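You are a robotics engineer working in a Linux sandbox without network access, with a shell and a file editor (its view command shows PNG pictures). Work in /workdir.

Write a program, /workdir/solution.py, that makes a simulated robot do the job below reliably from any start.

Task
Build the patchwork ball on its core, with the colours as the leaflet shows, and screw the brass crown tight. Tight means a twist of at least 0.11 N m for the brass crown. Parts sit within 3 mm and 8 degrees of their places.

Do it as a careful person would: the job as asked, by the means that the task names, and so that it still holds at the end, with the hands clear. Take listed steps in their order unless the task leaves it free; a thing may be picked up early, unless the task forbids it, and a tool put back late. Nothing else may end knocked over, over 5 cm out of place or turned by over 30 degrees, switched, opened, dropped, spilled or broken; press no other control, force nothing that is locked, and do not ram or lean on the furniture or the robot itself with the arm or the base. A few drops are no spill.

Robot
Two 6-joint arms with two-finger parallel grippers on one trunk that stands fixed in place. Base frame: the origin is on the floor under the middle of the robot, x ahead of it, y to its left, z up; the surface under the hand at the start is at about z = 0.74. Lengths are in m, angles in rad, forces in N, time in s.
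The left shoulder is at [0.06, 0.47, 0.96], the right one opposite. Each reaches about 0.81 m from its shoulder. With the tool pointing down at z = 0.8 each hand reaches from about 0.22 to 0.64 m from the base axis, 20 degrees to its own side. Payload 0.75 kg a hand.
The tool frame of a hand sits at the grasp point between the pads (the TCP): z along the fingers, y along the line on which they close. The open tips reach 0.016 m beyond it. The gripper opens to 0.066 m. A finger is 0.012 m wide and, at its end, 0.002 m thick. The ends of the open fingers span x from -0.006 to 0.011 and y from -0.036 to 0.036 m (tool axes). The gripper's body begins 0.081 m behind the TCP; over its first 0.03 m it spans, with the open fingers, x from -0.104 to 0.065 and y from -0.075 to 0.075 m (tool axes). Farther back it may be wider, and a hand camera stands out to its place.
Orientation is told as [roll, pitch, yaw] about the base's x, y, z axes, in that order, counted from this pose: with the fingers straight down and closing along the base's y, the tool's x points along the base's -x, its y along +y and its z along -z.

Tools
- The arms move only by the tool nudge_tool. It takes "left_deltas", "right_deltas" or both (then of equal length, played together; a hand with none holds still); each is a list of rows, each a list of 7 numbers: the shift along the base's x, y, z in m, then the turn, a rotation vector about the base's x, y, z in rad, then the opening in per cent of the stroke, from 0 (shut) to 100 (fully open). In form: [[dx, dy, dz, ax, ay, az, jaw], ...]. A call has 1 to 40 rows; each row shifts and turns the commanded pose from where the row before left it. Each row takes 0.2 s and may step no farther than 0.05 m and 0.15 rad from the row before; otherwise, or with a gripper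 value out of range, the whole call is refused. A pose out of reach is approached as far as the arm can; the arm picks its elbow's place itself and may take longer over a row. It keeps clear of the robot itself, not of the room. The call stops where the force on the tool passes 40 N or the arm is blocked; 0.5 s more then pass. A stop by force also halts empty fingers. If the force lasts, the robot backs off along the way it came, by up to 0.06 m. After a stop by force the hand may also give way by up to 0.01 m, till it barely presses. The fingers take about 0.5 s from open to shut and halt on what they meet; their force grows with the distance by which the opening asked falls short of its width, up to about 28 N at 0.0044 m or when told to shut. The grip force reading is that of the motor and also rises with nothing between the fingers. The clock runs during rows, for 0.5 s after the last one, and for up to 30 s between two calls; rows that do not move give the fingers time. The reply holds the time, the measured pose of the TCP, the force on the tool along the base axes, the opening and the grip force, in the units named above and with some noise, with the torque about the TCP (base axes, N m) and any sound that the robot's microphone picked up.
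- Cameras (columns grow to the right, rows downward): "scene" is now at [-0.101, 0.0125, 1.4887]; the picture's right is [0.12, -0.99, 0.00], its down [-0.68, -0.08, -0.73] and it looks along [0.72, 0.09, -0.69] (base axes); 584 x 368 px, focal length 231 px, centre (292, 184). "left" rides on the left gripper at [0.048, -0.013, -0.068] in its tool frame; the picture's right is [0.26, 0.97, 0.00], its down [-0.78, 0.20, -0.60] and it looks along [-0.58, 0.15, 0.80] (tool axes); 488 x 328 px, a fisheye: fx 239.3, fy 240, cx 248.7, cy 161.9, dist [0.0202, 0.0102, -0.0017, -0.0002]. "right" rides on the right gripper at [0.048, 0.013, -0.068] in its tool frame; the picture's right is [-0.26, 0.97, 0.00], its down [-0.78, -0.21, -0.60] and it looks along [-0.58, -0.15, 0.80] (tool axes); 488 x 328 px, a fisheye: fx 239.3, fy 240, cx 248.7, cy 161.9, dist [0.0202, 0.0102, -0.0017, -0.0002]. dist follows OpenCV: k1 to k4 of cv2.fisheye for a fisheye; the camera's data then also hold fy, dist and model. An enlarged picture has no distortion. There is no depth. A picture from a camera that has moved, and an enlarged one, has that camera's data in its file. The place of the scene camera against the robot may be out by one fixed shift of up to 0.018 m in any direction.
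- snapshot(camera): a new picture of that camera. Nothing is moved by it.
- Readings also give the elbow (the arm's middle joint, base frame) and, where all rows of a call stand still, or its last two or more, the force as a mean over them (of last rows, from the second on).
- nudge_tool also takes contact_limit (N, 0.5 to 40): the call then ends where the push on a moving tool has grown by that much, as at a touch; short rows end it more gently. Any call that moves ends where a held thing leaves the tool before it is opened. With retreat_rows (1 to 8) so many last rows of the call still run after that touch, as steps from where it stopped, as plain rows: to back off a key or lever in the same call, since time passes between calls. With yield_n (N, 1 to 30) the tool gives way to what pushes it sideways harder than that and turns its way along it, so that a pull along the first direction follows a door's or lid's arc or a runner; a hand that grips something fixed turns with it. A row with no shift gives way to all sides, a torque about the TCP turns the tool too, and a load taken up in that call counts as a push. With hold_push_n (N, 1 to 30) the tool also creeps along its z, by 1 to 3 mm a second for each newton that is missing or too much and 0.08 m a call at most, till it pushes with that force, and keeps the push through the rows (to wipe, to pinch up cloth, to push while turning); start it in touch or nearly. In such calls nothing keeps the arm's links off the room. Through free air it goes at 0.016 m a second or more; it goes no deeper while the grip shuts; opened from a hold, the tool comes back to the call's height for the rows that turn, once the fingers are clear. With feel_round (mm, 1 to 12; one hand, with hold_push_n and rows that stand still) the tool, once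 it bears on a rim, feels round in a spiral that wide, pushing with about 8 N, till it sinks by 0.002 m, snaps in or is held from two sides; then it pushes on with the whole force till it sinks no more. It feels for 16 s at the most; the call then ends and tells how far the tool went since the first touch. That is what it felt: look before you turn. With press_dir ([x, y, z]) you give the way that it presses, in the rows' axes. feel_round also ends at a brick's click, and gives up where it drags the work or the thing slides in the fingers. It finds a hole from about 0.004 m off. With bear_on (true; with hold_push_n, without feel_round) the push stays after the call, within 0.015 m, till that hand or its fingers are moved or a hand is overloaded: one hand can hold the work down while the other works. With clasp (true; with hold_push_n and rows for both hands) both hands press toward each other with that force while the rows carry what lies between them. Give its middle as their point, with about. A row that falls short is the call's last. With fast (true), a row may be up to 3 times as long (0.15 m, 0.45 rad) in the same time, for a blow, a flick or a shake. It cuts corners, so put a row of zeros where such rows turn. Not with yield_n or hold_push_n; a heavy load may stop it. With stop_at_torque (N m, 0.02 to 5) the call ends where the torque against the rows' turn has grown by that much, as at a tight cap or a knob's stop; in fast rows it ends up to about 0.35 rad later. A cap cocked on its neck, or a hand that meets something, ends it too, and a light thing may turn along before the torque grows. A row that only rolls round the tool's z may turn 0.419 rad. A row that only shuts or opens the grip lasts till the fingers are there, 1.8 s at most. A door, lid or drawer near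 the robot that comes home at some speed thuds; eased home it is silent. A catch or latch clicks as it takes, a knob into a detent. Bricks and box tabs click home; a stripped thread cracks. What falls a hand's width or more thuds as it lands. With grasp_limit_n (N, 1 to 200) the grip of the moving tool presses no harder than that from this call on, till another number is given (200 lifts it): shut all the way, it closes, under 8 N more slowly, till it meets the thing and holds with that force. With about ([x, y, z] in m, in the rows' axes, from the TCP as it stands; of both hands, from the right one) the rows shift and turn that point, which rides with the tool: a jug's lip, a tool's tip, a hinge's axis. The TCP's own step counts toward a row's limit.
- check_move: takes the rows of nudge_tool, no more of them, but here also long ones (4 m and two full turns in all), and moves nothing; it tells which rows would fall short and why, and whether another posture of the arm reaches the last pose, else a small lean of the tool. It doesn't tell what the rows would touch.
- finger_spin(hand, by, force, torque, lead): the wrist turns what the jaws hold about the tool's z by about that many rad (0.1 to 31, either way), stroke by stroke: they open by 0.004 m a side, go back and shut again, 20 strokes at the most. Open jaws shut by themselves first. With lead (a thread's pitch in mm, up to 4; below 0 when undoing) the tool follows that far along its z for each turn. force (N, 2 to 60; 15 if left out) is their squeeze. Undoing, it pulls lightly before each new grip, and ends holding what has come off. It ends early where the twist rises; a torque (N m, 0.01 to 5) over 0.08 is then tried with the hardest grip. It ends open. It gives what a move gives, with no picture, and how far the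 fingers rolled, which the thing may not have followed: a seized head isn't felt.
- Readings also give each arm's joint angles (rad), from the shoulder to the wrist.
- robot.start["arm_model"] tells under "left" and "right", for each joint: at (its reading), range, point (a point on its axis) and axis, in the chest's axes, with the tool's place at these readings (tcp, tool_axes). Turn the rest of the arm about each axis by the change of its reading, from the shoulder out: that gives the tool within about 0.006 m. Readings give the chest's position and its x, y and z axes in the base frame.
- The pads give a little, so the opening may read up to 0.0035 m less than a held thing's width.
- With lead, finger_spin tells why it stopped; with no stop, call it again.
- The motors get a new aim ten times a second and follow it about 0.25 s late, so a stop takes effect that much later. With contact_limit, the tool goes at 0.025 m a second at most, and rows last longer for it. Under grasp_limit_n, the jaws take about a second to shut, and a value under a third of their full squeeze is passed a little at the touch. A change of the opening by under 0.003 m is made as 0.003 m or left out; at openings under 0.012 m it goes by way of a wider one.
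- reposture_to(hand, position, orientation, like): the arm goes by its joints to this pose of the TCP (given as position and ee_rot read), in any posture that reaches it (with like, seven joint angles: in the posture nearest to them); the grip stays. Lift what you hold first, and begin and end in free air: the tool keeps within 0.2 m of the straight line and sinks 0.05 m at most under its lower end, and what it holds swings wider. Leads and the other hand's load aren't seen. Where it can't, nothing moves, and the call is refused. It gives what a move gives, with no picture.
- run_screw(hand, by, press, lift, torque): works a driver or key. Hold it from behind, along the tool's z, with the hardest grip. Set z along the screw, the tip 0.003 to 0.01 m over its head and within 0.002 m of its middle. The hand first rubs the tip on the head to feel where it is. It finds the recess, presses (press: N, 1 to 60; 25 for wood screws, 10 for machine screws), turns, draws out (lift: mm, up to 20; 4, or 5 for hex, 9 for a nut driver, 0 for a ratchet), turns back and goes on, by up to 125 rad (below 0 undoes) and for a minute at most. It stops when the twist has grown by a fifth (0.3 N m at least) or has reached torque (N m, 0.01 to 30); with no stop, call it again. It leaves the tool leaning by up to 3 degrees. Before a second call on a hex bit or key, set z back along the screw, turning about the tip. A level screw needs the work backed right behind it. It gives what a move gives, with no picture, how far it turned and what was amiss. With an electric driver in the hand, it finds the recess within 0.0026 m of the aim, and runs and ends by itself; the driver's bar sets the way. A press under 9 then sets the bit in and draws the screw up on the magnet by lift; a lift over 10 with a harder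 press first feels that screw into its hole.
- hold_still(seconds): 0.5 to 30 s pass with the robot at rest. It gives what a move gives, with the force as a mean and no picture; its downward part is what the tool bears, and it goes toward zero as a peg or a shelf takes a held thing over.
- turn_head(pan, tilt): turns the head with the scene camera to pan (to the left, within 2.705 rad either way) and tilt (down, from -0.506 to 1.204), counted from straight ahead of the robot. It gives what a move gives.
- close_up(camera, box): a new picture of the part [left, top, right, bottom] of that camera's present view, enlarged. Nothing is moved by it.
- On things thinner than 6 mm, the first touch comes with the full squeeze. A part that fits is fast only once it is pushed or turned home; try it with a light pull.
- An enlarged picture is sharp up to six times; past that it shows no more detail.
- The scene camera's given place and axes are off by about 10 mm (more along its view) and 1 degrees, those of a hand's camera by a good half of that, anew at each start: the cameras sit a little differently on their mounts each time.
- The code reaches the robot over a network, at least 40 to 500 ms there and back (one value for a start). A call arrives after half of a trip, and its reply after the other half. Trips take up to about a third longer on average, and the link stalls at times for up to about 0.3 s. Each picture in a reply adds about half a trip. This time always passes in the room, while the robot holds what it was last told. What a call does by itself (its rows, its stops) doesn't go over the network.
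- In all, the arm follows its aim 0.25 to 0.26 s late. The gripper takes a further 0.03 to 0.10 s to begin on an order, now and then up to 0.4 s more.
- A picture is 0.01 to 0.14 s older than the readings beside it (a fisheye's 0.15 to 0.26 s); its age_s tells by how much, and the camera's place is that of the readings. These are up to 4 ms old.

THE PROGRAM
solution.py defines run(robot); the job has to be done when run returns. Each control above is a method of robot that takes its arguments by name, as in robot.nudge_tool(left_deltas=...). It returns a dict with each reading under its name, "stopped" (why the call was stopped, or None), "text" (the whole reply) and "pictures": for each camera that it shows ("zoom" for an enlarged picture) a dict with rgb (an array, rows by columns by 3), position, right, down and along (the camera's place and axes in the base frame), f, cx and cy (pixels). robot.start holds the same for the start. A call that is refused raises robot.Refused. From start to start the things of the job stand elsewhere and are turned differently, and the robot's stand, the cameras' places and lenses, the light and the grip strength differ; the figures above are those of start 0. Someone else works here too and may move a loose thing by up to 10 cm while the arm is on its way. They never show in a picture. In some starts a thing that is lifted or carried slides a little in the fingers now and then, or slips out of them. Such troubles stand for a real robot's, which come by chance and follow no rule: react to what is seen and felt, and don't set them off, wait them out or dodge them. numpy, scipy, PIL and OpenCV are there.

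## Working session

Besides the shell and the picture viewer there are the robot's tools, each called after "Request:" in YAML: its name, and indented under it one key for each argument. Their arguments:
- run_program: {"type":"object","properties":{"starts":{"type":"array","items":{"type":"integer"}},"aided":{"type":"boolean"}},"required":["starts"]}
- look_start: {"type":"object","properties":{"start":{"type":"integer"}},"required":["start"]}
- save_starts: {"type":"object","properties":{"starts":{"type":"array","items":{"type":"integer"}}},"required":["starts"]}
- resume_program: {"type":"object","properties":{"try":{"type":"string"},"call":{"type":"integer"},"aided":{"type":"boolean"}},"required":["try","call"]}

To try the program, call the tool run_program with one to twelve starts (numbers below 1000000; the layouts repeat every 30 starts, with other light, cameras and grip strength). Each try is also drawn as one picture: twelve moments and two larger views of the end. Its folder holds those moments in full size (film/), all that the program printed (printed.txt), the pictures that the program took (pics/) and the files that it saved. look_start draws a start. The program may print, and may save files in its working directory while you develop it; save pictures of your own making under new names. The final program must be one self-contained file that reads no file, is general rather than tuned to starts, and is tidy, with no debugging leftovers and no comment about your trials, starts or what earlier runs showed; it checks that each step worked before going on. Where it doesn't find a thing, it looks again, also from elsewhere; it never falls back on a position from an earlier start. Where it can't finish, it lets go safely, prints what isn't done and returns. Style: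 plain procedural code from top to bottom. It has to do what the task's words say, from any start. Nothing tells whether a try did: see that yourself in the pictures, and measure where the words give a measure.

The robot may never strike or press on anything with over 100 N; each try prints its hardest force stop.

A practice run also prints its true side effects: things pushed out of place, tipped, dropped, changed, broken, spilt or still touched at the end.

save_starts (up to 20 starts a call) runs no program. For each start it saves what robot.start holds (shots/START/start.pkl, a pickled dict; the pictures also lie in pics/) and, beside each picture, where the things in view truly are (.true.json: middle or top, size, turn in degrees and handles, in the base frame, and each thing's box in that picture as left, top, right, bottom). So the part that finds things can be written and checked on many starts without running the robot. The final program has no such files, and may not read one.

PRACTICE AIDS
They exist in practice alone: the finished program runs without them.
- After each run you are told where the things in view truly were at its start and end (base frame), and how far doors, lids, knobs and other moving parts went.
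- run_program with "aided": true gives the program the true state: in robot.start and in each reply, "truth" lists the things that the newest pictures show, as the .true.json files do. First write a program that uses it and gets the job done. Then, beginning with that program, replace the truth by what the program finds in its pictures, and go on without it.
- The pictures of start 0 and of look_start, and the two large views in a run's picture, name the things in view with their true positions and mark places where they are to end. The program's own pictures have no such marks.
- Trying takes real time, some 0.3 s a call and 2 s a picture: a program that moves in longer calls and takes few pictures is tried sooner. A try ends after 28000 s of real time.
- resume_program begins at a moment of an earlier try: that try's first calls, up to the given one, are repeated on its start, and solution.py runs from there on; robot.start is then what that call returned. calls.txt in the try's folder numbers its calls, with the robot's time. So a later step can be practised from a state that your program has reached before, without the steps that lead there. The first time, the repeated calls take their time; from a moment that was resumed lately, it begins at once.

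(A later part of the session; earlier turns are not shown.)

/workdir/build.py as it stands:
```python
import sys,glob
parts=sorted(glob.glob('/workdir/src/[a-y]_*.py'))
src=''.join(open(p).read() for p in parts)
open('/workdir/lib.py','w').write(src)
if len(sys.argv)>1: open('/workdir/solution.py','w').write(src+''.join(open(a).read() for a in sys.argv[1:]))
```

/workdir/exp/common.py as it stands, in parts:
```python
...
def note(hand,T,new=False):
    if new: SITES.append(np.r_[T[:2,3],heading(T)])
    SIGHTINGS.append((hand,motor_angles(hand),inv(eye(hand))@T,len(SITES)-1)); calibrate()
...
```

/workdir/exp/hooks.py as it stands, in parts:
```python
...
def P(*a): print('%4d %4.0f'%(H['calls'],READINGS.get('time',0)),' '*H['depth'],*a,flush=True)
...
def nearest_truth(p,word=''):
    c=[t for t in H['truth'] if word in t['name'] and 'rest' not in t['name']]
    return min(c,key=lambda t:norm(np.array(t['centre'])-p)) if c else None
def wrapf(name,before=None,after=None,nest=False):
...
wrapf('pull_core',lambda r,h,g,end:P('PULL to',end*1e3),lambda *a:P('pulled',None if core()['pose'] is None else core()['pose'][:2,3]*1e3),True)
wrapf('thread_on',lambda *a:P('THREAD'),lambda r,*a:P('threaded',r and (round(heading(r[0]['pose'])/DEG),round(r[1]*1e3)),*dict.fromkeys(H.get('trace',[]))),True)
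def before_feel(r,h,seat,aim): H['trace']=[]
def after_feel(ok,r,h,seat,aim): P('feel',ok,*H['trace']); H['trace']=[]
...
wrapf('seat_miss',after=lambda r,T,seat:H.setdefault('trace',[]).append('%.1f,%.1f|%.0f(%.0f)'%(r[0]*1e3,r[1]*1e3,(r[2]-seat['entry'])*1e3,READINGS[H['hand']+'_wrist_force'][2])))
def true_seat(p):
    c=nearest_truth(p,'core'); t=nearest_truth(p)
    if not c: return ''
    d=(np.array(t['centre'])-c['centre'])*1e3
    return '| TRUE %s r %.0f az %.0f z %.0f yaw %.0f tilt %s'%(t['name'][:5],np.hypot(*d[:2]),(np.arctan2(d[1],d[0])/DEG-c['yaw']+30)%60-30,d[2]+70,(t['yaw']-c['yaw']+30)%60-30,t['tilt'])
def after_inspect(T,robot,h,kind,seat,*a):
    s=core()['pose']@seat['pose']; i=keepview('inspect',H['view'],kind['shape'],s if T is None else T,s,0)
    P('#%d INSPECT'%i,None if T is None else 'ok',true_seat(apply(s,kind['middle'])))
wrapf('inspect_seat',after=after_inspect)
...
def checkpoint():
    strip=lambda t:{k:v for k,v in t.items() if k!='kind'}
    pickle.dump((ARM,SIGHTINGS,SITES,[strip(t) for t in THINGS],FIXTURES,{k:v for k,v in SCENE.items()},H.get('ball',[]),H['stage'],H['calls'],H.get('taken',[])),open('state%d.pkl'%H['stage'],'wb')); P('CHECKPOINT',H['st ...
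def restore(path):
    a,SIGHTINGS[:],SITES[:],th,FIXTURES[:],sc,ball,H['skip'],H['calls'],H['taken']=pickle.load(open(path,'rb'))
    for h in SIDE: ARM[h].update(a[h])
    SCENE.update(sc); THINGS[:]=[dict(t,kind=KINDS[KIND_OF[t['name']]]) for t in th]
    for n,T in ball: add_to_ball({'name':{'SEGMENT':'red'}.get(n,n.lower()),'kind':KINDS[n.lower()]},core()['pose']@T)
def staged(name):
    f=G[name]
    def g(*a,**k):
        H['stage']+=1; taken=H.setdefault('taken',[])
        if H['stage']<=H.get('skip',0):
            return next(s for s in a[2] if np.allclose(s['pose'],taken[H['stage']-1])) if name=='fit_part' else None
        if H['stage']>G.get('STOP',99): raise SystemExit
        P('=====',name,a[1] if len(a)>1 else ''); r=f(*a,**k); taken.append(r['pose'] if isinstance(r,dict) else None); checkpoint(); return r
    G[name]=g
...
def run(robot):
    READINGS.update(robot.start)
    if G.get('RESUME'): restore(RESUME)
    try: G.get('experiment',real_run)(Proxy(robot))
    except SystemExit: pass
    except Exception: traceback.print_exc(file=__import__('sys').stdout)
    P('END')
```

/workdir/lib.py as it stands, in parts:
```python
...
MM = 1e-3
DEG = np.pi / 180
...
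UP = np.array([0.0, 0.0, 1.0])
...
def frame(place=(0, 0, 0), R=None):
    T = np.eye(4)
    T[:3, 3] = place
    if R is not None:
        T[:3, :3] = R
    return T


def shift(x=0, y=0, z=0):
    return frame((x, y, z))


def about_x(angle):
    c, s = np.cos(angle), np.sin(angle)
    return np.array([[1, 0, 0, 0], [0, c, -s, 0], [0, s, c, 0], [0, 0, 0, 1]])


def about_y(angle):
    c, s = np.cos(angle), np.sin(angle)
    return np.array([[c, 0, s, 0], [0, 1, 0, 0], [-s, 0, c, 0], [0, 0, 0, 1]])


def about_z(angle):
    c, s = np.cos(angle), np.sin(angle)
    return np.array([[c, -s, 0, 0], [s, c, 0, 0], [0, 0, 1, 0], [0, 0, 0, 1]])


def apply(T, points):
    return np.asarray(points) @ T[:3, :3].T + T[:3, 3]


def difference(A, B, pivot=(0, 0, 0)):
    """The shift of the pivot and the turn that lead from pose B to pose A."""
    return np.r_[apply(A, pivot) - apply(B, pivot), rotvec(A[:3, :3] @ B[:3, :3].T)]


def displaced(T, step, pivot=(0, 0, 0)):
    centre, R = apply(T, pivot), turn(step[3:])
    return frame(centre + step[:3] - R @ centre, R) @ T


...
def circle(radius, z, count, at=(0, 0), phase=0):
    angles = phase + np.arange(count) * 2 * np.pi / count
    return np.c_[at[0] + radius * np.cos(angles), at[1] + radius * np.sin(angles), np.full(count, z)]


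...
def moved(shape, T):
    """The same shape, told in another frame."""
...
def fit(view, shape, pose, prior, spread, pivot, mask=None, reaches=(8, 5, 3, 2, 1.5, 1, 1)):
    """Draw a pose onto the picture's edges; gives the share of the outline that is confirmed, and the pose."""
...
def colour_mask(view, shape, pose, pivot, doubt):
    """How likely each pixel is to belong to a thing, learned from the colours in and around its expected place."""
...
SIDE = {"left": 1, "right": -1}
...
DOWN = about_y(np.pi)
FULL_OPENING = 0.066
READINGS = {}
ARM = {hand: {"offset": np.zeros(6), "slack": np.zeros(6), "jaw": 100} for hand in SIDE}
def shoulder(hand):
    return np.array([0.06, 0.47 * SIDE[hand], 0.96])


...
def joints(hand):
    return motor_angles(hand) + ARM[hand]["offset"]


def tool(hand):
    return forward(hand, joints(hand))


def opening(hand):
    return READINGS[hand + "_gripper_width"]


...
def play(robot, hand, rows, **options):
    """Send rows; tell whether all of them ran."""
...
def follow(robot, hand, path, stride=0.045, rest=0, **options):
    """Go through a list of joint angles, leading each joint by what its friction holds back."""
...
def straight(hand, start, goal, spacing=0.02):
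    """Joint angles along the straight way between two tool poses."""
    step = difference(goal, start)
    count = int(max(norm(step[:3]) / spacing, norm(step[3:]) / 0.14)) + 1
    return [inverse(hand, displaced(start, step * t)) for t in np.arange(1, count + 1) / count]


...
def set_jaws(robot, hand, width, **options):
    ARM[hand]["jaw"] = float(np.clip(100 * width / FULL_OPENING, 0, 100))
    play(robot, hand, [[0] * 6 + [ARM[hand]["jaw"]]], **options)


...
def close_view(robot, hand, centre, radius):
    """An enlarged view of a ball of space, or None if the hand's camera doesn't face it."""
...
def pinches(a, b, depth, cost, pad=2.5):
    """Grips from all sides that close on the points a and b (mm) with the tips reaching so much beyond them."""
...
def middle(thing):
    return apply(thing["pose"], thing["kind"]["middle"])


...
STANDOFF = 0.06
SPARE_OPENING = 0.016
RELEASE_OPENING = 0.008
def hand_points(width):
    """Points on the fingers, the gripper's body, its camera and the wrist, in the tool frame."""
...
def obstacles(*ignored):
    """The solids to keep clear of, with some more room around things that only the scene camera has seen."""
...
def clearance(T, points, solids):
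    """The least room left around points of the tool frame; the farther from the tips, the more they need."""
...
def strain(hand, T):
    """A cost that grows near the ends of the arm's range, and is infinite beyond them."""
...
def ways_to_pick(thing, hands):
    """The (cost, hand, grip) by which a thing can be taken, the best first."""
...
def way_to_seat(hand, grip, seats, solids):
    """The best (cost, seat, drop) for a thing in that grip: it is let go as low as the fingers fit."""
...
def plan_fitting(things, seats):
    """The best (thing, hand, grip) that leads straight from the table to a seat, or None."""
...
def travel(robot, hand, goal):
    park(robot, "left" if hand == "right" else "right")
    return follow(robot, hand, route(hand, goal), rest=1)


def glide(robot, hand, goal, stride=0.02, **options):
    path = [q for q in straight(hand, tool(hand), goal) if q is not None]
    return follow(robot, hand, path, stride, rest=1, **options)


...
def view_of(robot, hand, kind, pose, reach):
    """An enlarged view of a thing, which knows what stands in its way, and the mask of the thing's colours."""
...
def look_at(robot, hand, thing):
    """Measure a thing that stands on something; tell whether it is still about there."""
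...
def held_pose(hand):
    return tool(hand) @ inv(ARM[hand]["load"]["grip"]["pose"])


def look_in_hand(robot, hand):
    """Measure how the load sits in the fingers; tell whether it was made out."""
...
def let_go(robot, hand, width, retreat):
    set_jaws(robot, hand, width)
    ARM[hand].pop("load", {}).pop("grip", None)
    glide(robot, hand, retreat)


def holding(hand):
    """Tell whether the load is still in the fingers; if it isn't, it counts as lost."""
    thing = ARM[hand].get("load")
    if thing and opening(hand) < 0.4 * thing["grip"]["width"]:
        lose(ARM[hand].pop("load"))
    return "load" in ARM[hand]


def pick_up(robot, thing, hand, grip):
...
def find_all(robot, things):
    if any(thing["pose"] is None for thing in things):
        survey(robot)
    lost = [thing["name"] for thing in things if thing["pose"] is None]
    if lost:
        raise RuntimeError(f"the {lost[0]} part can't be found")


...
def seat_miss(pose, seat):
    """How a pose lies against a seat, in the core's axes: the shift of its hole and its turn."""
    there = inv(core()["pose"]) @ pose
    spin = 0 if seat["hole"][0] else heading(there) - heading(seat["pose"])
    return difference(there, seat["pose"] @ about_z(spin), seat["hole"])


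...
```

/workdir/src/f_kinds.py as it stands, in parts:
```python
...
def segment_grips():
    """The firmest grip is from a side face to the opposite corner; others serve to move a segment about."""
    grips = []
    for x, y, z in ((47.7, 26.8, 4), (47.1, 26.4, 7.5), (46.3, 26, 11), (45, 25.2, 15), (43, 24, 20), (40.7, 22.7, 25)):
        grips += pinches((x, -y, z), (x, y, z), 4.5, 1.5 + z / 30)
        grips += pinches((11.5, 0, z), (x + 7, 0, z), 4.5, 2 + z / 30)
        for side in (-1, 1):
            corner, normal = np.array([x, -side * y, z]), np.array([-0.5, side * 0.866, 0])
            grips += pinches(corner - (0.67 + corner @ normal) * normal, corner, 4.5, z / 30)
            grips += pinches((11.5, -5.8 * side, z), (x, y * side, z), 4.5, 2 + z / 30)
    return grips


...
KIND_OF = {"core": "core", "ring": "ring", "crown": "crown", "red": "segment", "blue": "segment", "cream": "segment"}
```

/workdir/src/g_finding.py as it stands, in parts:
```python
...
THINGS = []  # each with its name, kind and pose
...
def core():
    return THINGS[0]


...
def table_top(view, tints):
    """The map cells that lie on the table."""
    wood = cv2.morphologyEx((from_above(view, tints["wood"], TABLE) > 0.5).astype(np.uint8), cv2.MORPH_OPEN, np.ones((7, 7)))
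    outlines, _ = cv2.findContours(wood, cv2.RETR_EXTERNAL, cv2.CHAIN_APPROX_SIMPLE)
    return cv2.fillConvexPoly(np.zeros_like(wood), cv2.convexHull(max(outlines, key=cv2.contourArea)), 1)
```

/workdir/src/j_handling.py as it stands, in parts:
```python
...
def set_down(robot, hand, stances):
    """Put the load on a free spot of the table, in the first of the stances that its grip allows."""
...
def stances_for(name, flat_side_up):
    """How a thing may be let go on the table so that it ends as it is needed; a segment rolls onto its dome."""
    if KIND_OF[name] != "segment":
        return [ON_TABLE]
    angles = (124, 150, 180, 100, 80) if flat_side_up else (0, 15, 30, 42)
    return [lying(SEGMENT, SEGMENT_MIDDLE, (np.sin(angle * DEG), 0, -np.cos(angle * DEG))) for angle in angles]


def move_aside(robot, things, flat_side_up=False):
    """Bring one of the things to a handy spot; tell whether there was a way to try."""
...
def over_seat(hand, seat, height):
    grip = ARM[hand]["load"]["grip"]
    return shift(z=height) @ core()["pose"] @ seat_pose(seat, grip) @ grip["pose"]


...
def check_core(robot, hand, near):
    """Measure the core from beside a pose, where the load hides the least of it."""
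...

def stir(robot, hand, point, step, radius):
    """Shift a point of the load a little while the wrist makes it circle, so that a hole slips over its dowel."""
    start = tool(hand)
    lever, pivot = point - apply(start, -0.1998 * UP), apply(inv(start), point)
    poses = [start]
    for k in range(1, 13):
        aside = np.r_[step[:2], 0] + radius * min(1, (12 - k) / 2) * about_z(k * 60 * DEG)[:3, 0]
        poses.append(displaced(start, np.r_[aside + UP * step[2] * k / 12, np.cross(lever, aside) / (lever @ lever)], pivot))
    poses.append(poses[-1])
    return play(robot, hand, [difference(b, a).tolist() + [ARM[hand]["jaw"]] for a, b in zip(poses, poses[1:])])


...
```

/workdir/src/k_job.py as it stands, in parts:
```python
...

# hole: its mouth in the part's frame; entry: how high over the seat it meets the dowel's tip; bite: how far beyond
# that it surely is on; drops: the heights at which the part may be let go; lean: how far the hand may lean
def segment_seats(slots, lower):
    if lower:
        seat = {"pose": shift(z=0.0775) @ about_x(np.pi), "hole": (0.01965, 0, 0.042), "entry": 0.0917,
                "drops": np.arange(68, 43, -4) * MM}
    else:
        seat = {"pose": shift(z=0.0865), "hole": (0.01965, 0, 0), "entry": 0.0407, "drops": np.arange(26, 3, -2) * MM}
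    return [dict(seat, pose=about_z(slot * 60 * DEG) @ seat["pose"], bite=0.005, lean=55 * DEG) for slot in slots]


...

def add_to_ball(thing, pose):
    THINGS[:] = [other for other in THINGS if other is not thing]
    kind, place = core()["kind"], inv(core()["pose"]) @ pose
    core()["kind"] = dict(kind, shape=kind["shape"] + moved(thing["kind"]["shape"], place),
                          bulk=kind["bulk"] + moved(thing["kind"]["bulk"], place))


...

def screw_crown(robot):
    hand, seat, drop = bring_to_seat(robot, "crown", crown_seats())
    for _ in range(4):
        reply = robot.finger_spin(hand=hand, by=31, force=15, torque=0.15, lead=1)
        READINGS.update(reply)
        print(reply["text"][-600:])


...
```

View /workdir/pics/a.png

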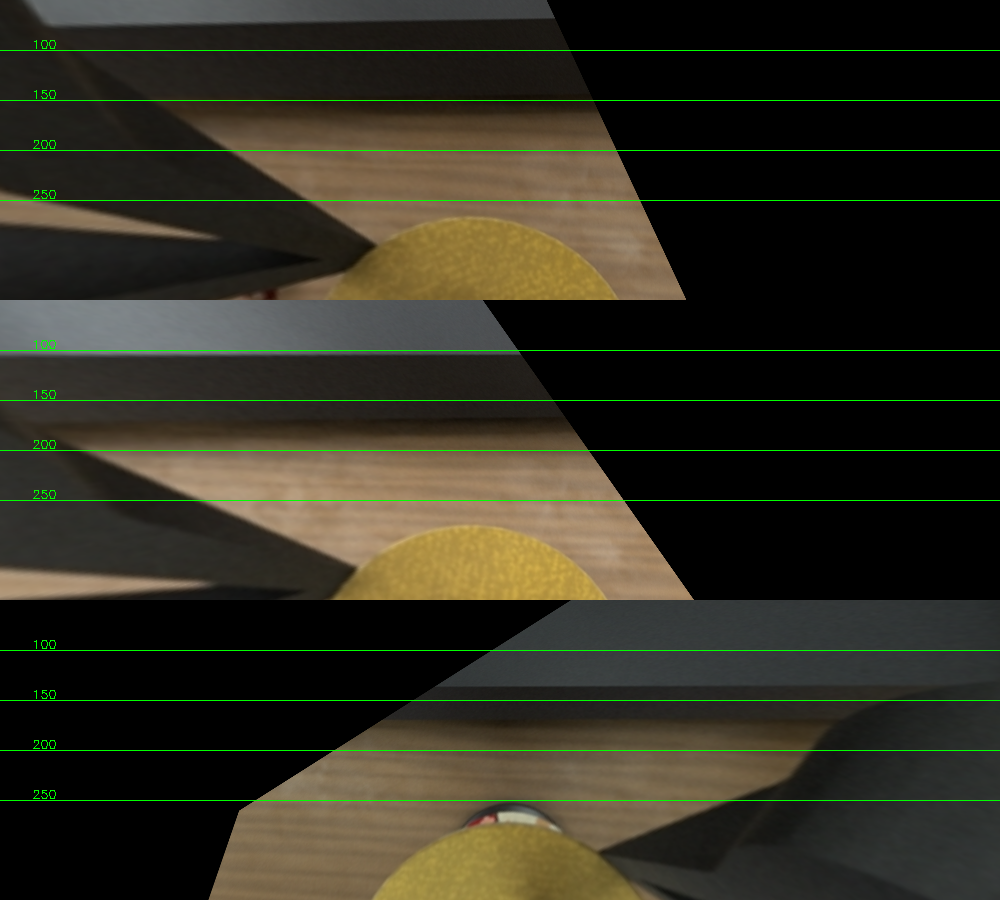

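```bash
cd /workdir; python3 - <<'EOF'
def sub(p,a,b):
    s=open(p).read(); assert a in s,(p,a); open(p,'w').write(s.replace(a,b))
sub('src/g_finding.py','''    """The map cells that lie on the table."""''','''    """The map cells that lie on the table, with the strip that the robot's own plate hides."""''')
sub('src/g_finding.py','''    return cv2.fillConvexPoly(np.zeros_like(wood), cv2.convexHull(max(outlines, key=cv2.contourArea)), 1)''',
'''    seen = max(outlines, key=cv2.contourArea)
    return cv2.fillConvexPoly(np.zeros_like(wood), cv2.convexHull(np.vstack([seen, seen - np.int32([0, 16])])), 1)''')
sub('src/k_job.py','np.arange(68, 43, -4)','np.arange(68, 3, -4)')
sub('src/k_job.py','np.arange(26, 3, -2)','np.arange(34, 3, -2)')
sub('src/k_job.py','''            add_to_ball(thing, pose)''','''            add_to_ball(thing, displaced(core()["pose"] @ seat["pose"], seat_miss(pose, seat) * [0, 0, 0, 0, 0, 1], seat["hole"]))''')
sub('exp/hooks.py',"for n,T in ball: add_to_ball(","for n,T in ball:\n        T[2,3]=.0865 if n=='SEGMENT' and T[2,2]>0 else .0775\n        add_to_ball(")
EOF
cat > exp/x3.py <<'EOF'
RESUME='/workdir/runs/026_start0/state12.pkl'
def experiment(robot):
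    thing=[t for t in THINGS if t['name']=='red'][0]; kind=thing['kind']
    thing=min([t for t in THINGS if t['name']=='red'],key=lambda t:t['pose'][1,3])
    for z in (20,25,28,31,25,34):
        R=np.sqrt(56.73**2-(z+6.1)**2); half=30*DEG-np.arcsin(1.3/R); x,y=R*np.cos(half)-1.25,R*np.sin(half); grips=[]
        for side in (-1,1):
            corner, normal = np.array([x, -side * y, z]), np.array([-0.5, side * 0.866, 0])
            grips += pinches(corner - (0.67 + corner @ normal) * normal, corner, 4.5, 0)
        thing['kind']=dict(kind,grips=grips)
        for _ in range(3):
            find_all(robot,[thing]); c,h,g=next(ways_to_pick(thing,['right'])); P('Z',z)
            if pick_up(robot,thing,h,g): break
        else: return
        T=tool(h); follow(robot,h,straight(h,T,shift(.05,.05)@T)+straight(h,shift(.05,.05)@T,T)); look_in_hand(robot,h)
        P('tip z',apply(thing['grip']['pose'],(0.0025,0,.016))*1e3,opening(h))
        if not holding(h): continue
        T=shift(z=-.04)@tool(h); glide(robot,h,T,.008); pose=held_pose(h); let_go(robot,h,opening(h)+SPARE_OPENING,tool(h)@shift(z=-STANDOFF)); thing.update(pose=pose,doubt=.01); look_at(robot,h,thing)
EOF
python3 build.py exp/hooks.py exp/x3.py
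```

```text
(no output)
```

Request:
resume_program:
  try: "026_start0"
  call: 399
  aided: true

```text
start 0: the program ran to its end; ended at 883 s after 45 calls; force stops 0; side effects: none; picture: runs/027_start0/film.png
truly, at the start (base frame, m): ball core stand middle [0.546, -0.087, 0.81], turned 14.0 degrees; red ball segment middle [0.427, 0.257, 0.773], turned 175.0 degrees; blue ball segment middle [0.509, 0.169, 0.773], turned 175.0 degrees; cream ball segment middle [0.434, 0.336, 0.773], turned 175.0 degrees; red ball segment middle [0.523, 0.328, 0.773], turned 175.0 degrees; blue ball segment middle [0.516, 0.249, 0.773], turned 175.0 degrees; cream ball segment middle [0.419, 0.177, 0.773], turned 175.0 degrees; blue ball segment middle [0.425, 0.038, 0.761], turned 168.0 degrees; cream ball segment middle [0.529, -0.417, 0.761], turned 131.0 degrees; red ball segment middle [0.331, -0.238, 0.761], turned -31.0 degrees; blue ball segment middle [0.671, -0.129, 0.761], turned -141.0 degrees; cream ball segment middle [0.533, -0.253, 0.761], turned 88.0 degrees; red ball segment middle [0.425, -0.118, 0.761], turned 101.0 degrees; gold braid ring middle [0.675, -0.263, 0.768], turned -90.0 degrees; brass crown middle [0.668, 0.083, 0.756], turned -57.0 degrees; segment peg board middle [0.485, 0.251, 0.757], turned -95.0 degrees
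truly, at the end (base frame, m): ball core stand middle [0.353, 0.007, 0.81], turned 13.0 degrees; red ball segment middle [0.386, 0.015, 0.797], turned 14.0 degrees; blue ball segment middle [0.345, -0.025, 0.797], turned -106.0 degrees; cream ball segment middle [0.33, 0.031, 0.797], turned 134.0 degrees; red ball segment middle [0.321, -0.001, 0.797], turned -165.0 degrees; blue ball segment middle [0.363, 0.039, 0.797], turned 73.0 degrees; cream ball segment middle [0.376, -0.017, 0.797], turned -47.0 degrees; blue ball segment middle [0.386, 0.015, 0.849], turned 15.0 degrees; cream ball segment middle [0.363, 0.039, 0.849], turned 74.0 degrees; red ball segment middle [0.333, -0.231, 0.756], turned 48.0 degrees; blue ball segment middle [0.322, 0.0, 0.849], turned -166.0 degrees; cream ball segment middle [0.344, -0.024, 0.849], turned -106.0 degrees; red ball segment middle [0.425, -0.118, 0.761], turned 101.0 degrees; gold braid ring middle [0.353, 0.008, 0.823], turned -110.0 degrees; brass crown middle [0.668, 0.083, 0.756], turned -57.0 degrees
 399  823  Z 20
 399  823  TAKE red right at [ 331.9 -237.4  756.4] lean 1 cost 0.0 q [ 0.7  0.4  2.  -0.   0.7  1.8]
 401  826   #0 look_at n3 0.66 [-1.2 -0.2  1.1] [ 1.2 -0.1 -0.9]
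 405  832   settle [-0.9 -1.   0.6] 2 [-0.9  0.3 -0.6] 0.3
 406  834  grip True w 41.3/41.7
 408  836  #1 look_in_hand n1 0.65 [ 0.7  2.4 -2.3] [1.5 0.1 0.5]
 410  839  #2 look_in_hand n1 0.65 [-0.  0.  0.] [ 0.   0.  -0.1]
 410  839  tip z [33.7  5.4 15.4] 0.0413
 414  845  #3 look_at n3 0.66 [ 0.1 -0.7 -0.9] [ 0.4 -1.2  0.2]
 414  845  Z 25
 414  845  TAKE red right at [ 331.9 -237.2  758.4] lean 0 cost 0.0 q [ 0.7  0.4  2.  -0.   0.7  1.8]
 416  846   #4 look_at n3 0.66 [-0.1  0.3  0. ] [ 0.1 -0.1  0. ]
 419  851   settle [ 1.   1.  -1.9] 1 [-0.7 -0.5 -0.1] 0.3
 420  853  grip True w 39.6/39.1
 422  855  #5 look_in_hand n1 0.42 [1.1 1.1 0.3] [ 3.8 -0.2 -2.2]
 422  855  #6 look_in_hand n22 0.46 [-2.1  0.2 -0.6] [ 3.1 10.1 -0.2]
 424  858  #7 look_in_hand n1 0.48 [-0.3  0.4  1.1] [ 3.5 -0.2  1. ]
 424  858  #8 look_in_hand n22 0.50 [-0.4  0.5 -3.5] [ 5.1 -0.3  1.4]
 424  858  tip z [26.3  8.4 26.2] 0.0357
 428  865  #9 look_at n3 0.42 [ 2.6 -7.8 -0.7] [ 0.8 -1.  -4.1]
 428  865  #10 any_way_up n36 0.65 [ 1.5 -6.4  1.2] [  0.1   0.2 148.9]
 428  865  #11 any_way_up n36 0.33 [ 2.7 -3.6 -1.5] [ -1.6   0.6 -30.7]
 428  865  #12 any_way_up n36 0.28 [ -5.5 -12.1  -1.9] [ -0.4  -1.1 -23.4]
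 428  865  #13 any_way_up n36 0.37 [ 1.9 -7.3  1.5] [   0.3   -0.3 -150.7]
 428  865  #14 any_way_up n36 0.33 [ -1.3 -12.9  -0.7] [-1.   0.4 66.4]
 428  865  Z 28
 428  865  TAKE red right at [ 329.8 -239.3  758.2] lean 0 cost 0.0 q [0.7 0.4 2.1 0.  0.7 1.8]
 430  867   #15 look_at n3 0.66 [ 0.2 -0.1  0.2] [-0. -0. -0.]
 434  874   settle [-0.6  0.2 -2.1] 2 [0.2 0.9 0.2] 0.5
 435  875  grip True w 36.3/37.3
 436  875  !! nudge_tool [('stopped', 'stopped in row 4 (right hand): the held thing left the tool; the commanded pose is now the measured one')]
 444  881  found [('red', [335, -232])]
Traceback (most recent call last):
  File "solution.py", line 1645, in run
    try: G.get('experiment',real_run)(Proxy(robot))
         ~~~~~~~~~~~~~~~~~~~~~~~~~~~~^^^^^^^^^^^^^^
  File "solution.py", line 1660, in experiment
    find_all(robot,[thing]); c,h,g=next(ways_to_pick(thing,['right'])); P('Z',z)
                                   ~~~~^^^^^^^^^^^^^^^^^^^^^^^^^^^^^^^
StopIteration
 444  881  END
```

```bash
cd /workdir; python3 - <<'EOF'
def sub(p,a,b):
    s=open(p).read(); assert a in s,(p,a); open(p,'w').write(s.replace(a,b))
p='src/j_handling.py'; s=open(p).read()
i=s.index('def stir(')
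s=s[:i]+'''def stir(robot, hand, pivot, step, radius):
    """Shift a point of the tool a little while the wrist makes it circle, so that a hole slips over its dowel."""
    start = tool(hand)
    lever = apply(start, pivot) - apply(start, -0.1998 * UP)
    poses = [start]
    for k in range(1, 13):
        aside = step * [1, 1, 0] + radius * min(1, (12 - k) / 2) * about_z(k * 60 * DEG)[:3, 0]
        poses.append(displaced(start, np.r_[aside + UP * step[2] * k / 12, np.cross(lever, aside) / (lever @ lever)], pivot))
    poses.append(poses[-1])
    return play(robot, hand, [difference(b, a).tolist() + [ARM[hand]["jaw"]] for a, b in zip(poses, poses[1:])])


def stir_down(robot, hand, goal, pivot, stride, radius):
    """Stir the tool down to a pose, stride by stride, until it is there or something holds it up."""
    asked = np.inf
    for _ in range(14):
        miss = difference(tool(hand), goal, pivot)[:3]
        asked = min(asked, miss[2])
        lag, step = miss[2] - asked, -np.r_[0.6 * miss[:2], min(stride, miss[2])]
        if miss[2] < 0.0015 or lag > 0.008 or not stir(robot, hand, pivot, step, radius + 0.2 * lag):
            return
        asked += step[2]


def thread_on(robot, hand, seats):
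    """Lower the load onto a seat's dowel, as far as the fingers fit; gives the seat and the height left, or None."""
    thing = ARM[hand]["load"]
    for aim in np.array([(0, 0), (0, 0), (1.5, 0), (-1, 1.5), (-1, -1.5)]) * MM:
        _, seat, drop = way_to_seat(hand, thing["grip"], seats, obstacles())
        if seat is None or not check_core(robot, hand, over_seat(hand, seat, seat["entry"] + 0.03)):
            return None
        travel(robot, hand, over_seat(hand, seat, seat["entry"] + 0.02))
        if not holding(hand) or not look_in_hand(robot, hand):
            return None
        _, seat, drop = way_to_seat(hand, thing["grip"], [seat], obstacles())
        if seat is None:
            continue
        mouth = apply(inv(thing["grip"]["pose"]), seat["hole"])
        glide(robot, hand, over_seat(hand, seat, seat["entry"] + 0.006), 0.006)
        stir_down(robot, hand, shift(*aim) @ over_seat(hand, seat, seat["entry"] - seat["bite"]), mouth, 0.003, 0.003)
        if not holding(hand):
            return seat, seat["entry"]
        seen = look_in_hand(robot, hand)
        miss = seat_miss(held_pose(hand), seat)
        if seen and miss[2] < seat["entry"] - 0.5 * seat["bite"] and norm(miss[:2]) < 0.004:
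            if norm(miss[3:]) > 2 * DEG:
                glide(robot, hand, over_seat(hand, seat, miss[2] - 0.003), 0.006)
            stir_down(robot, hand, over_seat(hand, seat, drop), mouth, 0.014, 0.0015)
            return seat, seat_miss(held_pose(hand), seat)[2]
        glide(robot, hand, shift(z=0.025) @ tool(hand), 0.008)
        if not holding(hand):
            return seat, seat["entry"]
    return None


def press_down(robot, seat, pose):
    """Push a part that hangs above its seat down with the shut fingertips."""
    height, solids, ways = seat_miss(pose, seat)[2], obstacles(), []
    spot = max(np.array(seat["press at"]), key=lambda point: apply(pose, point)[2])
    spot = apply(core()["pose"] @ seat["pose"], spot)
    for hand in SIDE:
        for spin in np.arange(0, 360, 15) * DEG:
            for tilt in np.array([0, -12, 12]) * DEG:
                T = frame(spot) @ about_z(spin) @ about_y(tilt) @ DOWN @ shift(-0.0025, 0, -0.016)
                room = clearance(shift(z=0.005) @ T, hand_points(0), solids)
                cost = strain(hand, T) + strain(hand, shift(z=height + 0.015) @ T) + abs(tilt) - 100 * min(room, 0)
                ways.append((cost, hand, T))
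    cost, hand, T = min(ways, key=score_of)
    if cost < np.inf:
        ARM[hand]["jaw"] = 0
        travel(robot, hand, shift(z=height + 0.015) @ T)
        stir_down(robot, hand, shift(z=0.004) @ T, 0.016 * UP, 0.008, 0.002)
        glide(robot, hand, shift(z=height + 0.03) @ T)
        set_jaws(robot, hand, FULL_OPENING)
'''
open(p,'w').write(s)

p='src/k_job.py'; s=open(p).read()
i=s.index('# hole: its'); j=s.index('def screw_crown(')
s=s[:i]+'''# A seat's pose is told in the core's frame, and its hole (the mouth) and the points to press at in the part's own.
# entry: how high over the seat the mouth meets the dowel's tip; bite: how much lower it surely is on the dowel;
# drops: the heights at which the part may be let go; lean: how far the hand may lean

def segment_seats(slots, lower):
    if lower:
        seat = {"pose": shift(z=0.0775) @ about_x(np.pi), "hole": (0.01965, 0, 0.042), "entry": 0.0917,
                "drops": np.arange(68, 3, -4) * MM, "press at": [(0.044, 0, 0)]}
    else:
        seat = {"pose": shift(z=0.0865), "hole": (0.01965, 0, 0), "entry": 0.0407,
                "drops": np.arange(36, 3, -2) * MM, "press at": [(0.021, 0, 0.042)]}
    return [dict(seat, pose=about_z(slot * 60 * DEG) @ seat["pose"], bite=0.007, lean=55 * DEG) for slot in slots]


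def ring_seats():
    return [{"pose": shift(z=0.0775) @ about_z(angle * DEG), "hole": (0, 0, 0), "entry": 0.0497, "bite": 0.007,
             "drops": [0.04], "lean": 7 * DEG, "press at": circle(46, 9, 12) * MM} for angle in range(30, 360, 60)]


def crown_seats():
    return [{"pose": shift(z=0.1285) @ about_z(angle * DEG), "hole": (0, 0, 0), "entry": 0.011, "bite": 0.003,
             "drops": [0.008], "lean": 4 * DEG} for angle in range(0, 360, 45)]


def bring_to_seat(robot, name, seats, flat_side_up=False):
    """Fetch a part and thread it on; gives the part, the hand, the seat and the height left above that."""
    for _ in range(14):
        things = [thing for thing in THINGS if thing["name"] == name]
        find_all(robot, things)
        if KIND_OF[name] == "segment":
            things.sort(key=lambda thing: thing["pose"][2, 2], reverse=not flat_side_up)
            things = things[:len(seats)]
        plan = plan_fitting(things, seats)
        if plan is None:
            things.sort(key=lambda thing: min(norm(middle(thing) - shoulder(hand)) for hand in SIDE))
            if not move_aside(robot, things, flat_side_up):
                raise RuntimeError(f"the {name} part is out of reach")
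        elif pick_up(robot, *plan):
            thing, hand, _ = plan
            threaded = thread_on(robot, hand, seats)
            if threaded:
                return thing, hand, *threaded
            if holding(hand):
                set_down(robot, hand, stances_for(name, flat_side_up))
    raise RuntimeError(f"the {name} part wouldn't go on")


def add_to_ball(thing, pose):
    THINGS[:] = [other for other in THINGS if other is not thing]
    kind, place = core()["kind"], inv(core()["pose"]) @ pose
    core()["kind"] = dict(kind, shape=kind["shape"] + moved(thing["kind"]["shape"], place),
                          bulk=kind["bulk"] + moved(thing["kind"]["bulk"], place))


def inspect_seat(robot, hand, kind, seat, drop):
    """The pose of a part that has been let go over its seat, or None if it isn't there."""
    seated = core()["pose"] @ seat["pose"]
    view, _ = view_of(robot, hand, kind, shift(z=drop / 2) @ seated, 0.008 + drop / 2)
    fits = []
    for height in np.linspace(0, drop, int(drop / 0.006) + 2):
        pose = shift(z=height) @ seated
        mask = colour_mask(view, kind["shape"], pose, kind["middle"], 0.005)
        for angle in (0, -7, 7):
            start = displaced(pose, [0, 0, 0, 0, 0, angle * DEG], seat["hole"])
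            fits.append(fit(view, kind["shape"], start, start, [0.001, 0.001, 0.003, 0.04, 0.04, 0.1], seat["hole"], mask))
    score, pose = max(fits, key=score_of)
    return pose if score > 0.4 else None


def fit_part(robot, name, seats, flat_side_up=False):
    """Put one part on one of the seats; gives that seat."""
    for _ in range(4):
        thing, hand, seat, drop = bring_to_seat(robot, name, seats, flat_side_up)
        lookout = shift(z=max(0.045, 0.065 - drop)) @ tool(hand)
        let_go(robot, hand, opening(hand) + RELEASE_OPENING, lookout)
        for _ in range(4):
            pose = inspect_seat(robot, hand, thing["kind"], seat, drop)
            if pose is None:
                break
            miss = seat_miss(pose, seat)
            if miss[2] < 0.009:
                add_to_ball(thing, displaced(core()["pose"] @ seat["pose"], miss * [0, 0, 0, 0, 0, 1], seat["hole"]))
                return seat
            press_down(robot, seat, pose)
            travel(robot, hand, lookout)
        else:
            raise RuntimeError(f"the {name} part hangs above its seat")
    raise RuntimeError(f"the {name} part wouldn't stay on")


'''+s[j:]
s=s.replace('''    hand, seat, drop = bring_to_seat(robot, "crown"''','''    _, hand, seat, drop = bring_to_seat(robot, "crown"''')
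open(p,'w').write(s)
sub('src/f_kinds.py','''    for x, y, z in ((47.7, 26.8, 4), (47.1, 26.4, 7.5), (46.3, 26, 11), (45, 25.2, 15), (43, 24, 20), (40.7, 22.7, 25)):''','''    for x, y, z in ((47.7, 26.8, 4), (47.1, 26.4, 7.5), (46.3, 26, 11), (45, 25.2, 15)):''')
s=open('exp/hooks.py').read()
i=s.index('def before_feel'); j=s.index('def true_seat')
s=s[:i]+'''def note(h,goal,pivot):
    m=difference(tool(h),goal,pivot)[:3]*1e3; H['trace'].append('%.1f,%.1f|%.0f(%.0f)'%(*m,READINGS[h+'_wrist_force'][2]))
def before_down(r,h,goal,pivot,*a): H['trace']=[]; H['goal']=goal,pivot; note(h,goal,pivot)
wrapf('stir',after=lambda ok,r,h,*a:note(h,*H['goal']))
wrapf('stir_down',before_down,lambda *a:P('stirred',*H['trace']))
wrapf('press_down',lambda r,seat,pose:P('PRESS'),None,True)
'''+s[j:]
s=s.replace(",*dict.fromkeys(H.get('trace',[])))",")")
s=s.replace("None if T is None else 'ok',","None if T is None else seat_miss(T,seat)*[1e3,1e3,1e3,1/DEG,1/DEG,1/DEG],")
s=s.replace("c=nearest_truth(p,'core'); t=nearest_truth(p)","c=nearest_truth(p,'core'); t=nearest_truth(p,H['part'])")
s=s.replace("P('=====',name,","H['part']=a[1] if len(a)>1 else ''; P('=====',name,")
s=s.replace("true_seat(apply(s,kind['middle']))","true_seat(apply(s,kind['middle'])+[0,0,.015])")
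s=s.replace("traceback.print_exc(file=__import__('sys').stdout)","P('CRASH',*[l.strip().split('\\n')[0][-40:] for l in traceback.format_tb(__import__('sys').exc_info()[2])[-3:]],traceback.format_exc().splitlines()[-1])")
open('exp/hooks.py','w').write(s)
EOF
cat > exp/x4.py <<'EOF'
RESUME='/workdir/runs/026_start0/state12.pkl'
def screw_crown(robot):
    bring_to_seat.__globals__['thread_on']=lambda robot,hand,seats:(seats[0],0)
    _,hand,seat,drop=bring_to_seat(robot,'crown',crown_seats()); H['stage']+=1; checkpoint()
EOF
python3 build.py exp/hooks.py exp/x4.py
```

```text
(no output)
```

```bash
cd /workdir; sed -i 's/stir_down(robot, hand, over_seat(hand, seat, drop), mouth, 0.014, 0.0015)/stir_down(robot, hand, over_seat(hand, seat, drop - 0.003), mouth, 0.014, 0.0015)/' src/j_handling.py; python3 build.py exp/hooks.py exp/x4.py
```

```text
(no output)
```

Request:
resume_program:
  try: "026_start0"
  call: 399
  aided: true

```text
start 0: the program ran to its end; ended at 1008 s after 90 calls; force stops 0; side effects: ball crown is still touched; picture: runs/028_start0/film.png
truly, at the start (base frame, m): ball core stand middle [0.546, -0.087, 0.81], turned 14.0 degrees; red ball segment middle [0.427, 0.257, 0.773], turned 175.0 degrees; blue ball segment middle [0.509, 0.169, 0.773], turned 175.0 degrees; cream ball segment middle [0.434, 0.336, 0.773], turned 175.0 degrees; red ball segment middle [0.523, 0.328, 0.773], turned 175.0 degrees; blue ball segment middle [0.516, 0.249, 0.773], turned 175.0 degrees; cream ball segment middle [0.419, 0.177, 0.773], turned 175.0 degrees; blue ball segment middle [0.425, 0.038, 0.761], turned 168.0 degrees; cream ball segment middle [0.529, -0.417, 0.761], turned 131.0 degrees; red ball segment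 middle [0.331, -0.238, 0.761], turned -31.0 degrees; blue ball segment middle [0.671, -0.129, 0.761], turned -141.0 degrees; cream ball segment middle [0.533, -0.253, 0.761], turned 88.0 degrees; red ball segment middle [0.425, -0.118, 0.761], turned 101.0 degrees; gold braid ring middle [0.675, -0.263, 0.768], turned -90.0 degrees; brass crown middle [0.668, 0.083, 0.756], turned -57.0 degrees; segment peg board middle [0.485, 0.251, 0.757], turned -95.0 degrees
truly, at the end (base frame, m): ball core stand middle [0.353, 0.008, 0.81], turned 12.0 degrees; red ball segment middle [0.386, 0.014, 0.797], turned 11.0 degrees; blue ball segment middle [0.343, -0.024, 0.797], turned -109.0 degrees; cream ball segment middle [0.331, 0.033, 0.797], turned 132.0 degrees; blue ball segment middle [0.364, 0.039, 0.797], turned 71.0 degrees; cream ball segment middle [0.375, -0.017, 0.797], turned -49.0 degrees; blue ball segment middle [0.386, 0.013, 0.849], turned 8.0 degrees; cream ball segment middle [0.365, 0.039, 0.849], turned 67.0 degrees; red ball segment middle [0.332, 0.033, 0.849], turned 128.0 degrees; blue ball segment middle [0.32, 0.002, 0.849], turned -172.0 degrees; cream ball segment middle [0.341, -0.023, 0.849], turned -113.0 degrees; red ball segment middle [0.374, -0.017, 0.849], turned -51.0 degrees; gold braid ring middle [0.354, 0.008, 0.823], turned -115.0 degrees; brass crown middle [0.465, 0.468, 0.794], turned 118.0 degrees; segment peg board middle [0.477, 0.256, 0.757], turned -95.0 degrees; cream lantern panel middle [0.53, 0.885, 0.815], turned 0.0 degrees
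0.61 [0. 0. 0.] [0.1 0.3 0.3]
 434  895   stirred -0.2,0.8|3(1) -0.1,0.9|3(4) 0.9,0.8|3(8) 0.7,1.2|3(8)
 434  895  threaded (-60, 34)
 437  898  #8 INSPECT [-0.   1.5  6.1 -0.1  1.1 -0.5] | TRUE red b r 33 az -0 z 109 yaw -1 tilt 0
 437  898  CHECKPOINT 13
 437  898  ===== fit_part red
 437  898  TAKE red right at [ 332.  -237.5  756.4] lean 1 cost 0.5 q [ 0.7  0.5  2.  -0.   0.7  1.8]
 439  902   #9 look_at n3 0.67 [-1.5 -0.3  0.7] [ 1.3 -0.1 -0.8]
 442  907   settle [ 0.7 -0.3 -1.8] 1 [-0.3 -0.1 -0.7] 0.4
 443  909  grip True w 43.7/43.7
 445  911  #10 look_in_hand n1 0.66 [ 0.6  0.7 -1.3] [-0.6  0.2  0.3]
 445  911  THREAD
 447  919   #11 check_core n1 0.54 [ 0.8 -0.2  1.1] [-0.  -0.1 -1.8]
 449  920   #12 look_in_hand n1 0.65 [ 0.2  0.1 -0. ] [ 0.3 -0.1 -0.5]
 456  942   stirred -1.3,-1.1|8(1) -0.6,-2.7|8(-4) 0.8,-0.3|8(-1) -0.1,0.4|4(-0) -1.4,-0.2|2(-2) -0.8,0.2|2(-1) -0.6,0.5|1(-1)
 457  942   #13 look_in_hand n1 0.61 [-0.2 -0.1  0.1] [0.6 5.  1.2]
 460  950   stirred -0.6,0.2|4(9) -0.7,0.5|4(9) -0.6,0.8|4(11)
 460  950  threaded (120, 35)
 463  953  #14 INSPECT [-0.7 -1.   6.   0.3 -1.3 -3.2] | TRUE red b r 33 az -2 z 109 yaw -4 tilt 0
 463  953  CHECKPOINT 14
 463  953  TAKE crown left at [665.4  87.8 753. ] lean 44 cost 0.0 q [-0.5  1.1  0.8 -0.3  0.4  0.4]
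 466  963   #15 look_at n3 0.56 [ 1.  -2.7  0.2] [ 0.5 -0.5 -0.7]
 466  963   #16 any_way_up n3 0.56 [ 0.8 -2.6 -0.6] [0.1 0.2 6. ]
 469  968   settle [-0.8  0.5 -2.2] 1 [-0.4  1.  -0.1] 0.3
 470  969  grip True w 26.7/27.0
 472  972  #17 look_in_hand n1 0.45 [ 1.  -0.9 -0.7] [-0.2  1.  -0.2]
 472  972  #18 look_in_hand n22 0.45 [ 0.2 -0.6 -4.4] [-0.5 -1.3 -0.5]
 472  972  SET DOWN
 475  985   settle [-0.8  0.8 -1.1] 0 [-0.8  0.8 -1.1] 0.5
 478  988   #19 look_at n3 0.62 [ 1.3 -0.7 -3.7] [-0.6  0.1 -1.1]
 478  988  TAKE crown left at [462.2 470.5 752.4] lean 1 cost 0.0 q [ 0.   0.5  1.9 -0.   0.7 -1.8]
 480  991   #20 look_at n3 0.56 [ 0.9  0.2 -0.6] [ 0.2  0.2 -0.3]
 480  991   #21 any_way_up n3 0.56 [ 0.9  0.2 -2.1] [-0.5 -0.2 -1.5]
 480  991  grip False w 42.6/27.0
 480  991  TAKE crown left at [463.1 470.7 751.9] lean 1 cost 0.0 q [ 0.   0.5  1.9 -0.   0.7  1.4]
 482  997   #22 look_at n3 0.56 [-0.9 -0.3  0.3] [1.2 0.7 1.1]
 482  997   #23 any_way_up n3 0.56 [-0.9 -0.2 -1.7] [ 0.7  0.5 -1.6]
 486 1004   settle [ 0.5  1.8 -2.6] 2 [-0.3  0.1  0.2] 0.2
 487 1005  grip True w 26.7/27.0
 489 1008  #24 look_in_hand n1 0.59 [-0.1  1.  -0.7] [-0.3 -1.  -0.3]
 489 1008  CHECKPOINT 15
 489 1008  END
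```

```bash
cd /workdir; head -16 runs/028_start0/printed.txt | cut -c1-200; python3 - <<'EOF'
def sub(p,a,b):
    s=open(p).read(); assert a in s,(p,a); open(p,'w').write(s.replace(a,b))
sub('src/j_handling.py','over_seat(hand, seat, drop - 0.003), mouth','over_seat(hand, seat, drop), mouth')
sub('src/j_handling.py','''    for k in range(1, 13):
        aside = step * [1, 1, 0] + radius * min(1, (12 - k) / 2) * about_z(k * 60 * DEG)[:3, 0]''','''    for k in range(1, 13):
        aside = step * [1, 1, 0] + radius * min(1, (12 - k) / 2) * about_z(abs(k - 6) * 72 * DEG)[:3, 0]''')
sub('exp/hooks.py',"    for n,T in ball:\n","    for h in SIDE:\n        if 'load' in ARM[h]: ARM[h]['load']=next(t for t in THINGS if 'grip' in t)\n    for n,T in ball:\n")
EOF
cat > exp/x5.py <<'EOF'
RESUME='/workdir/runs/028_start0/state15.pkl'
def crown_truth():
    c=nearest_truth(np.zeros(3),'core'); t=nearest_truth(np.zeros(3),'crown'); return (np.array(t['centre'])-c['centre'])*1e3+[0,0,54],t['yaw'],t['tilt'],'core',c['centre'],c['yaw']
def experiment(robot):
    h='left'; seats=crown_seats(); thing=ARM[h]['load']
    _,seat,drop=way_to_seat(h,thing['grip'],seats,obstacles())
    check_core(robot,h,over_seat(h,seat,.04)); travel(robot,h,over_seat(h,seat,.03)); look_in_hand(robot,h)
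    mouth=apply(inv(thing['grip']['pose']),seat['hole'])
    glide(robot,h,over_seat(h,seat,.017),.006)
    stir_down(robot,h,over_seat(h,seat,0.0),mouth,.003,.002); look_in_hand(robot,h); P(seat_miss(held_pose(h),seat)*1e3,crown_truth())
    for by in (3,6,12,31,31,31):
        r=robot.finger_spin(hand=h,by=by,force=15,torque=.15,lead=1); READINGS.update(r); P(r['text'][:500],[k for k in r]); close_view(robot,h,apply(core()['pose'],(0,0,.14)),.05); P(seat_miss(held_pose(h),seat)*1e3,crown_truth(),joints(h),opening(h))
EOF
python3 build.py exp/hooks.py exp/x5.py
```

```text
 399  823  ===== fit_part red
 399  823  TAKE red right at [ 425.  -116.2  755.4] lean 1 cost 0.5 q [ 0.8  0.8  1.3 -0.   1.   1.6]
 401  828   #0 look_at n3 0.67 [-0.6  0.   1.3] [ 0.3  0.5 -2.7]
 406  836   settle [1.4 1.3 1. ] 3 [-0.8  0.  -0.1] 0.2
 407  838  grip True w 43.9/43.7
 409  840  #1 look_in_hand n1 0.67 [ 1.2  1.  -3.1] [ 1.2 -0.6 -0.7]
 409  840  THREAD
 409  840  threaded None
 409  840  SET DOWN
 411  845   settle [ 0.5  0.5 -2. ] 0 [ 0.5  0.5 -2. ] 0.7
 414  848   #2 look_at n3 0.68 [-0.4  0.  -2. ] [-0.4 -0.6  0.1]
 414  848  TAKE red right at [ 459.2 -472.5  757.9] lean 0 cost 0.5 q [-0.   0.5  1.9 -0.   0.7 -2.6]
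 416  854   #3 look_at n3 0.64 [ 1.1 -0.4 -0.1] [0.5 0.4 0.2]
 418  857   settle [ 0.   0.4 -1. ] 0 [ 0.   0.4 -1. ] 0.4
 419  859  grip True w 43.3/43.7
 421  861  #4 look_in_hand n1 0.63 [-0.2  0.7  0.2] [ 2.3  0.1 -0. ]
```

Request:
resume_program:
  try: "028_start0"
  call: 489
  aided: true

```text
start 0: the program ran to its end; ended at 1226 s after 24 calls; force stops 0; side effects: ball crown is still touched; picture: runs/029_start0/film.png
truly, at the start (base frame, m): ball core stand middle [0.546, -0.087, 0.81], turned 14.0 degrees; red ball segment middle [0.427, 0.257, 0.773], turned 175.0 degrees; blue ball segment middle [0.509, 0.169, 0.773], turned 175.0 degrees; cream ball segment middle [0.434, 0.336, 0.773], turned 175.0 degrees; red ball segment middle [0.523, 0.328, 0.773], turned 175.0 degrees; blue ball segment middle [0.516, 0.249, 0.773], turned 175.0 degrees; cream ball segment middle [0.419, 0.177, 0.773], turned 175.0 degrees; blue ball segment middle [0.425, 0.038, 0.761], turned 168.0 degrees; cream ball segment middle [0.529, -0.417, 0.761], turned 131.0 degrees; red ball segment middle [0.331, -0.238, 0.761], turned -31.0 degrees; blue ball segment middle [0.671, -0.129, 0.761], turned -141.0 degrees; cream ball segment middle [0.533, -0.253, 0.761], turned 88.0 degrees; red ball segment middle [0.425, -0.118, 0.761], turned 101.0 degrees; gold braid ring middle [0.675, -0.263, 0.768], turned -90.0 degrees; brass crown middle [0.668, 0.083, 0.756], turned -57.0 degrees; segment peg board middle [0.485, 0.251, 0.757], turned -95.0 degrees
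truly, at the end (base frame, m): ball core stand middle [0.354, 0.008, 0.81], turned 13.0 degrees; red ball segment middle [0.386, 0.016, 0.797], turned 12.0 degrees; blue ball segment middle [0.344, -0.023, 0.797], turned -108.0 degrees; cream ball segment middle [0.331, 0.033, 0.797], turned 133.0 degrees; blue ball segment middle [0.364, 0.04, 0.797], turned 72.0 degrees; cream ball segment middle [0.376, -0.016, 0.797], turned -49.0 degrees; blue ball segment middle [0.386, 0.015, 0.849], turned 9.0 degrees; cream ball segment middle [0.365, 0.04, 0.849], turned 68.0 degrees; red ball segment middle [0.332, 0.034, 0.849], turned 129.0 degrees; blue ball segment middle [0.321, 0.002, 0.849], turned -171.0 degrees; cream ball segment middle [0.342, -0.022, 0.849], turned -112.0 degrees; red ball segment middle [0.375, -0.016, 0.849], turned -50.0 degrees; gold braid ring middle [0.354, 0.009, 0.823], turned -114.0 degrees; brass crown middle [0.354, 0.008, 0.892], turned -24.0 degrees; segment peg board middle [0.477, 0.256, 0.757], turned -95.0 degrees; ring rest middle [0.675, -0.263, 0.752], turned -89.0 degrees
array([  0.,   0., 136.]), -23.0, 0, 'core', [0.354, 0.008, 0.81], 13.0) [-1.   0.8  0.9  0.1  1.5  3. ] 0.027
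 510 1178  !! finger_spin [('stopped', 'the arm has no room for the strokes')]
 510 1201  time: 1201.0
left_position: [0.3545, -0.0006, 0.9003]
left_ee_rot: [-0.054, 0.033, 2.185]
left_wrist_force: [5.0, -7.7, 2.0]
left_torque: [-0.09, 0.26, 0.03]
left_gripper_width: 0.0257
left_gripper_force: 12.8
left_joint angles: [1.031, 0.768, 0.0, 0.918, -0.056, 1.426, -3.06]
left_elbow: [0.1889, 0.254, 1.1339]
right_position: [0.2988, -0.5507, 1.0753]
right_ee_rot: [0.026, 0.003, -0.007]
right_wrist_force: [0.4, -0.2, -0.2]
right_torque: [-0.03, -0.02, -0.02]
right_gripper_width: 0.0516
right_ ['stopped', 'text', 'time', 'left_position', 'left_ee_rot', 'left_wrist_force', 'left_torque', 'left_gripper_width', 'left_gripper_force', 'left_joint angles', 'left_elbow', 'right_position', 'right_ee_rot', 'right_wrist_force', 'right_torque', 'right_gripper_width', 'right_gripper_force', 'right_joint angles', 'right_elbow', 'chest position', 'chest axes', 'head pan, tilt', 'fingers rolled', 'strokes', 'truth', 'pictures']
 511 1201  [   5.4   -4.1    1.6   45.2 -102.3    1.4] (array([  0.,   0., 136.]), -23.0, 0, 'core', [0.354, 0.008, 0.81], 13.0) [-1.   0.8  0.9  0.1  1.5  3. ] 0.0257
 512 1201  !! finger_spin [('stopped', 'the arm has no room for the strokes')]
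 512 1225  time: 1225.3
left_position: [0.355, -0.0013, 0.9022]
left_ee_rot: [-0.059, 0.035, 2.182]
left_wrist_force: [1.2, 0.1, 0.1]
left_torque: [-0.24, 0.16, -0.03]
left_gripper_width: 0.0256
left_gripper_force: 13.1
left_joint angles: [1.033, 0.768, 0.0, 0.911, -0.061, 1.431, -3.061]
left_elbow: [0.1889, 0.254, 1.1339]
right_position: [0.2988, -0.5507, 1.0753]
right_ee_rot: [0.026, 0.003, -0.007]
right_wrist_force: [-0.4, -0.7, 0.0]
right_torque: [-0.01, 0.01, 0.01]
right_gripper_width: 0.0516
right_gr ['stopped', 'text', 'time', 'left_position', 'left_ee_rot', 'left_wrist_force', 'left_torque', 'left_gripper_width', 'left_gripper_force', 'left_joint angles', 'left_elbow', 'right_position', 'right_ee_rot', 'right_wrist_force', 'right_torque', 'right_gripper_width', 'right_gripper_force', 'right_joint angles', 'right_elbow', 'chest position', 'chest axes', 'head pan, tilt', 'fingers rolled', 'strokes', 'truth', 'pictures']
 513 1225  [   5.9   -4.9    3.6   45.3 -107.8    1.4] (array([  0.,   0., 136.]), -24.0, 0, 'core', [0.354, 0.008, 0.81], 13.0) [-1.   0.8  0.9  0.1  1.5  3. ] 0.0256
 513 1225  END
```

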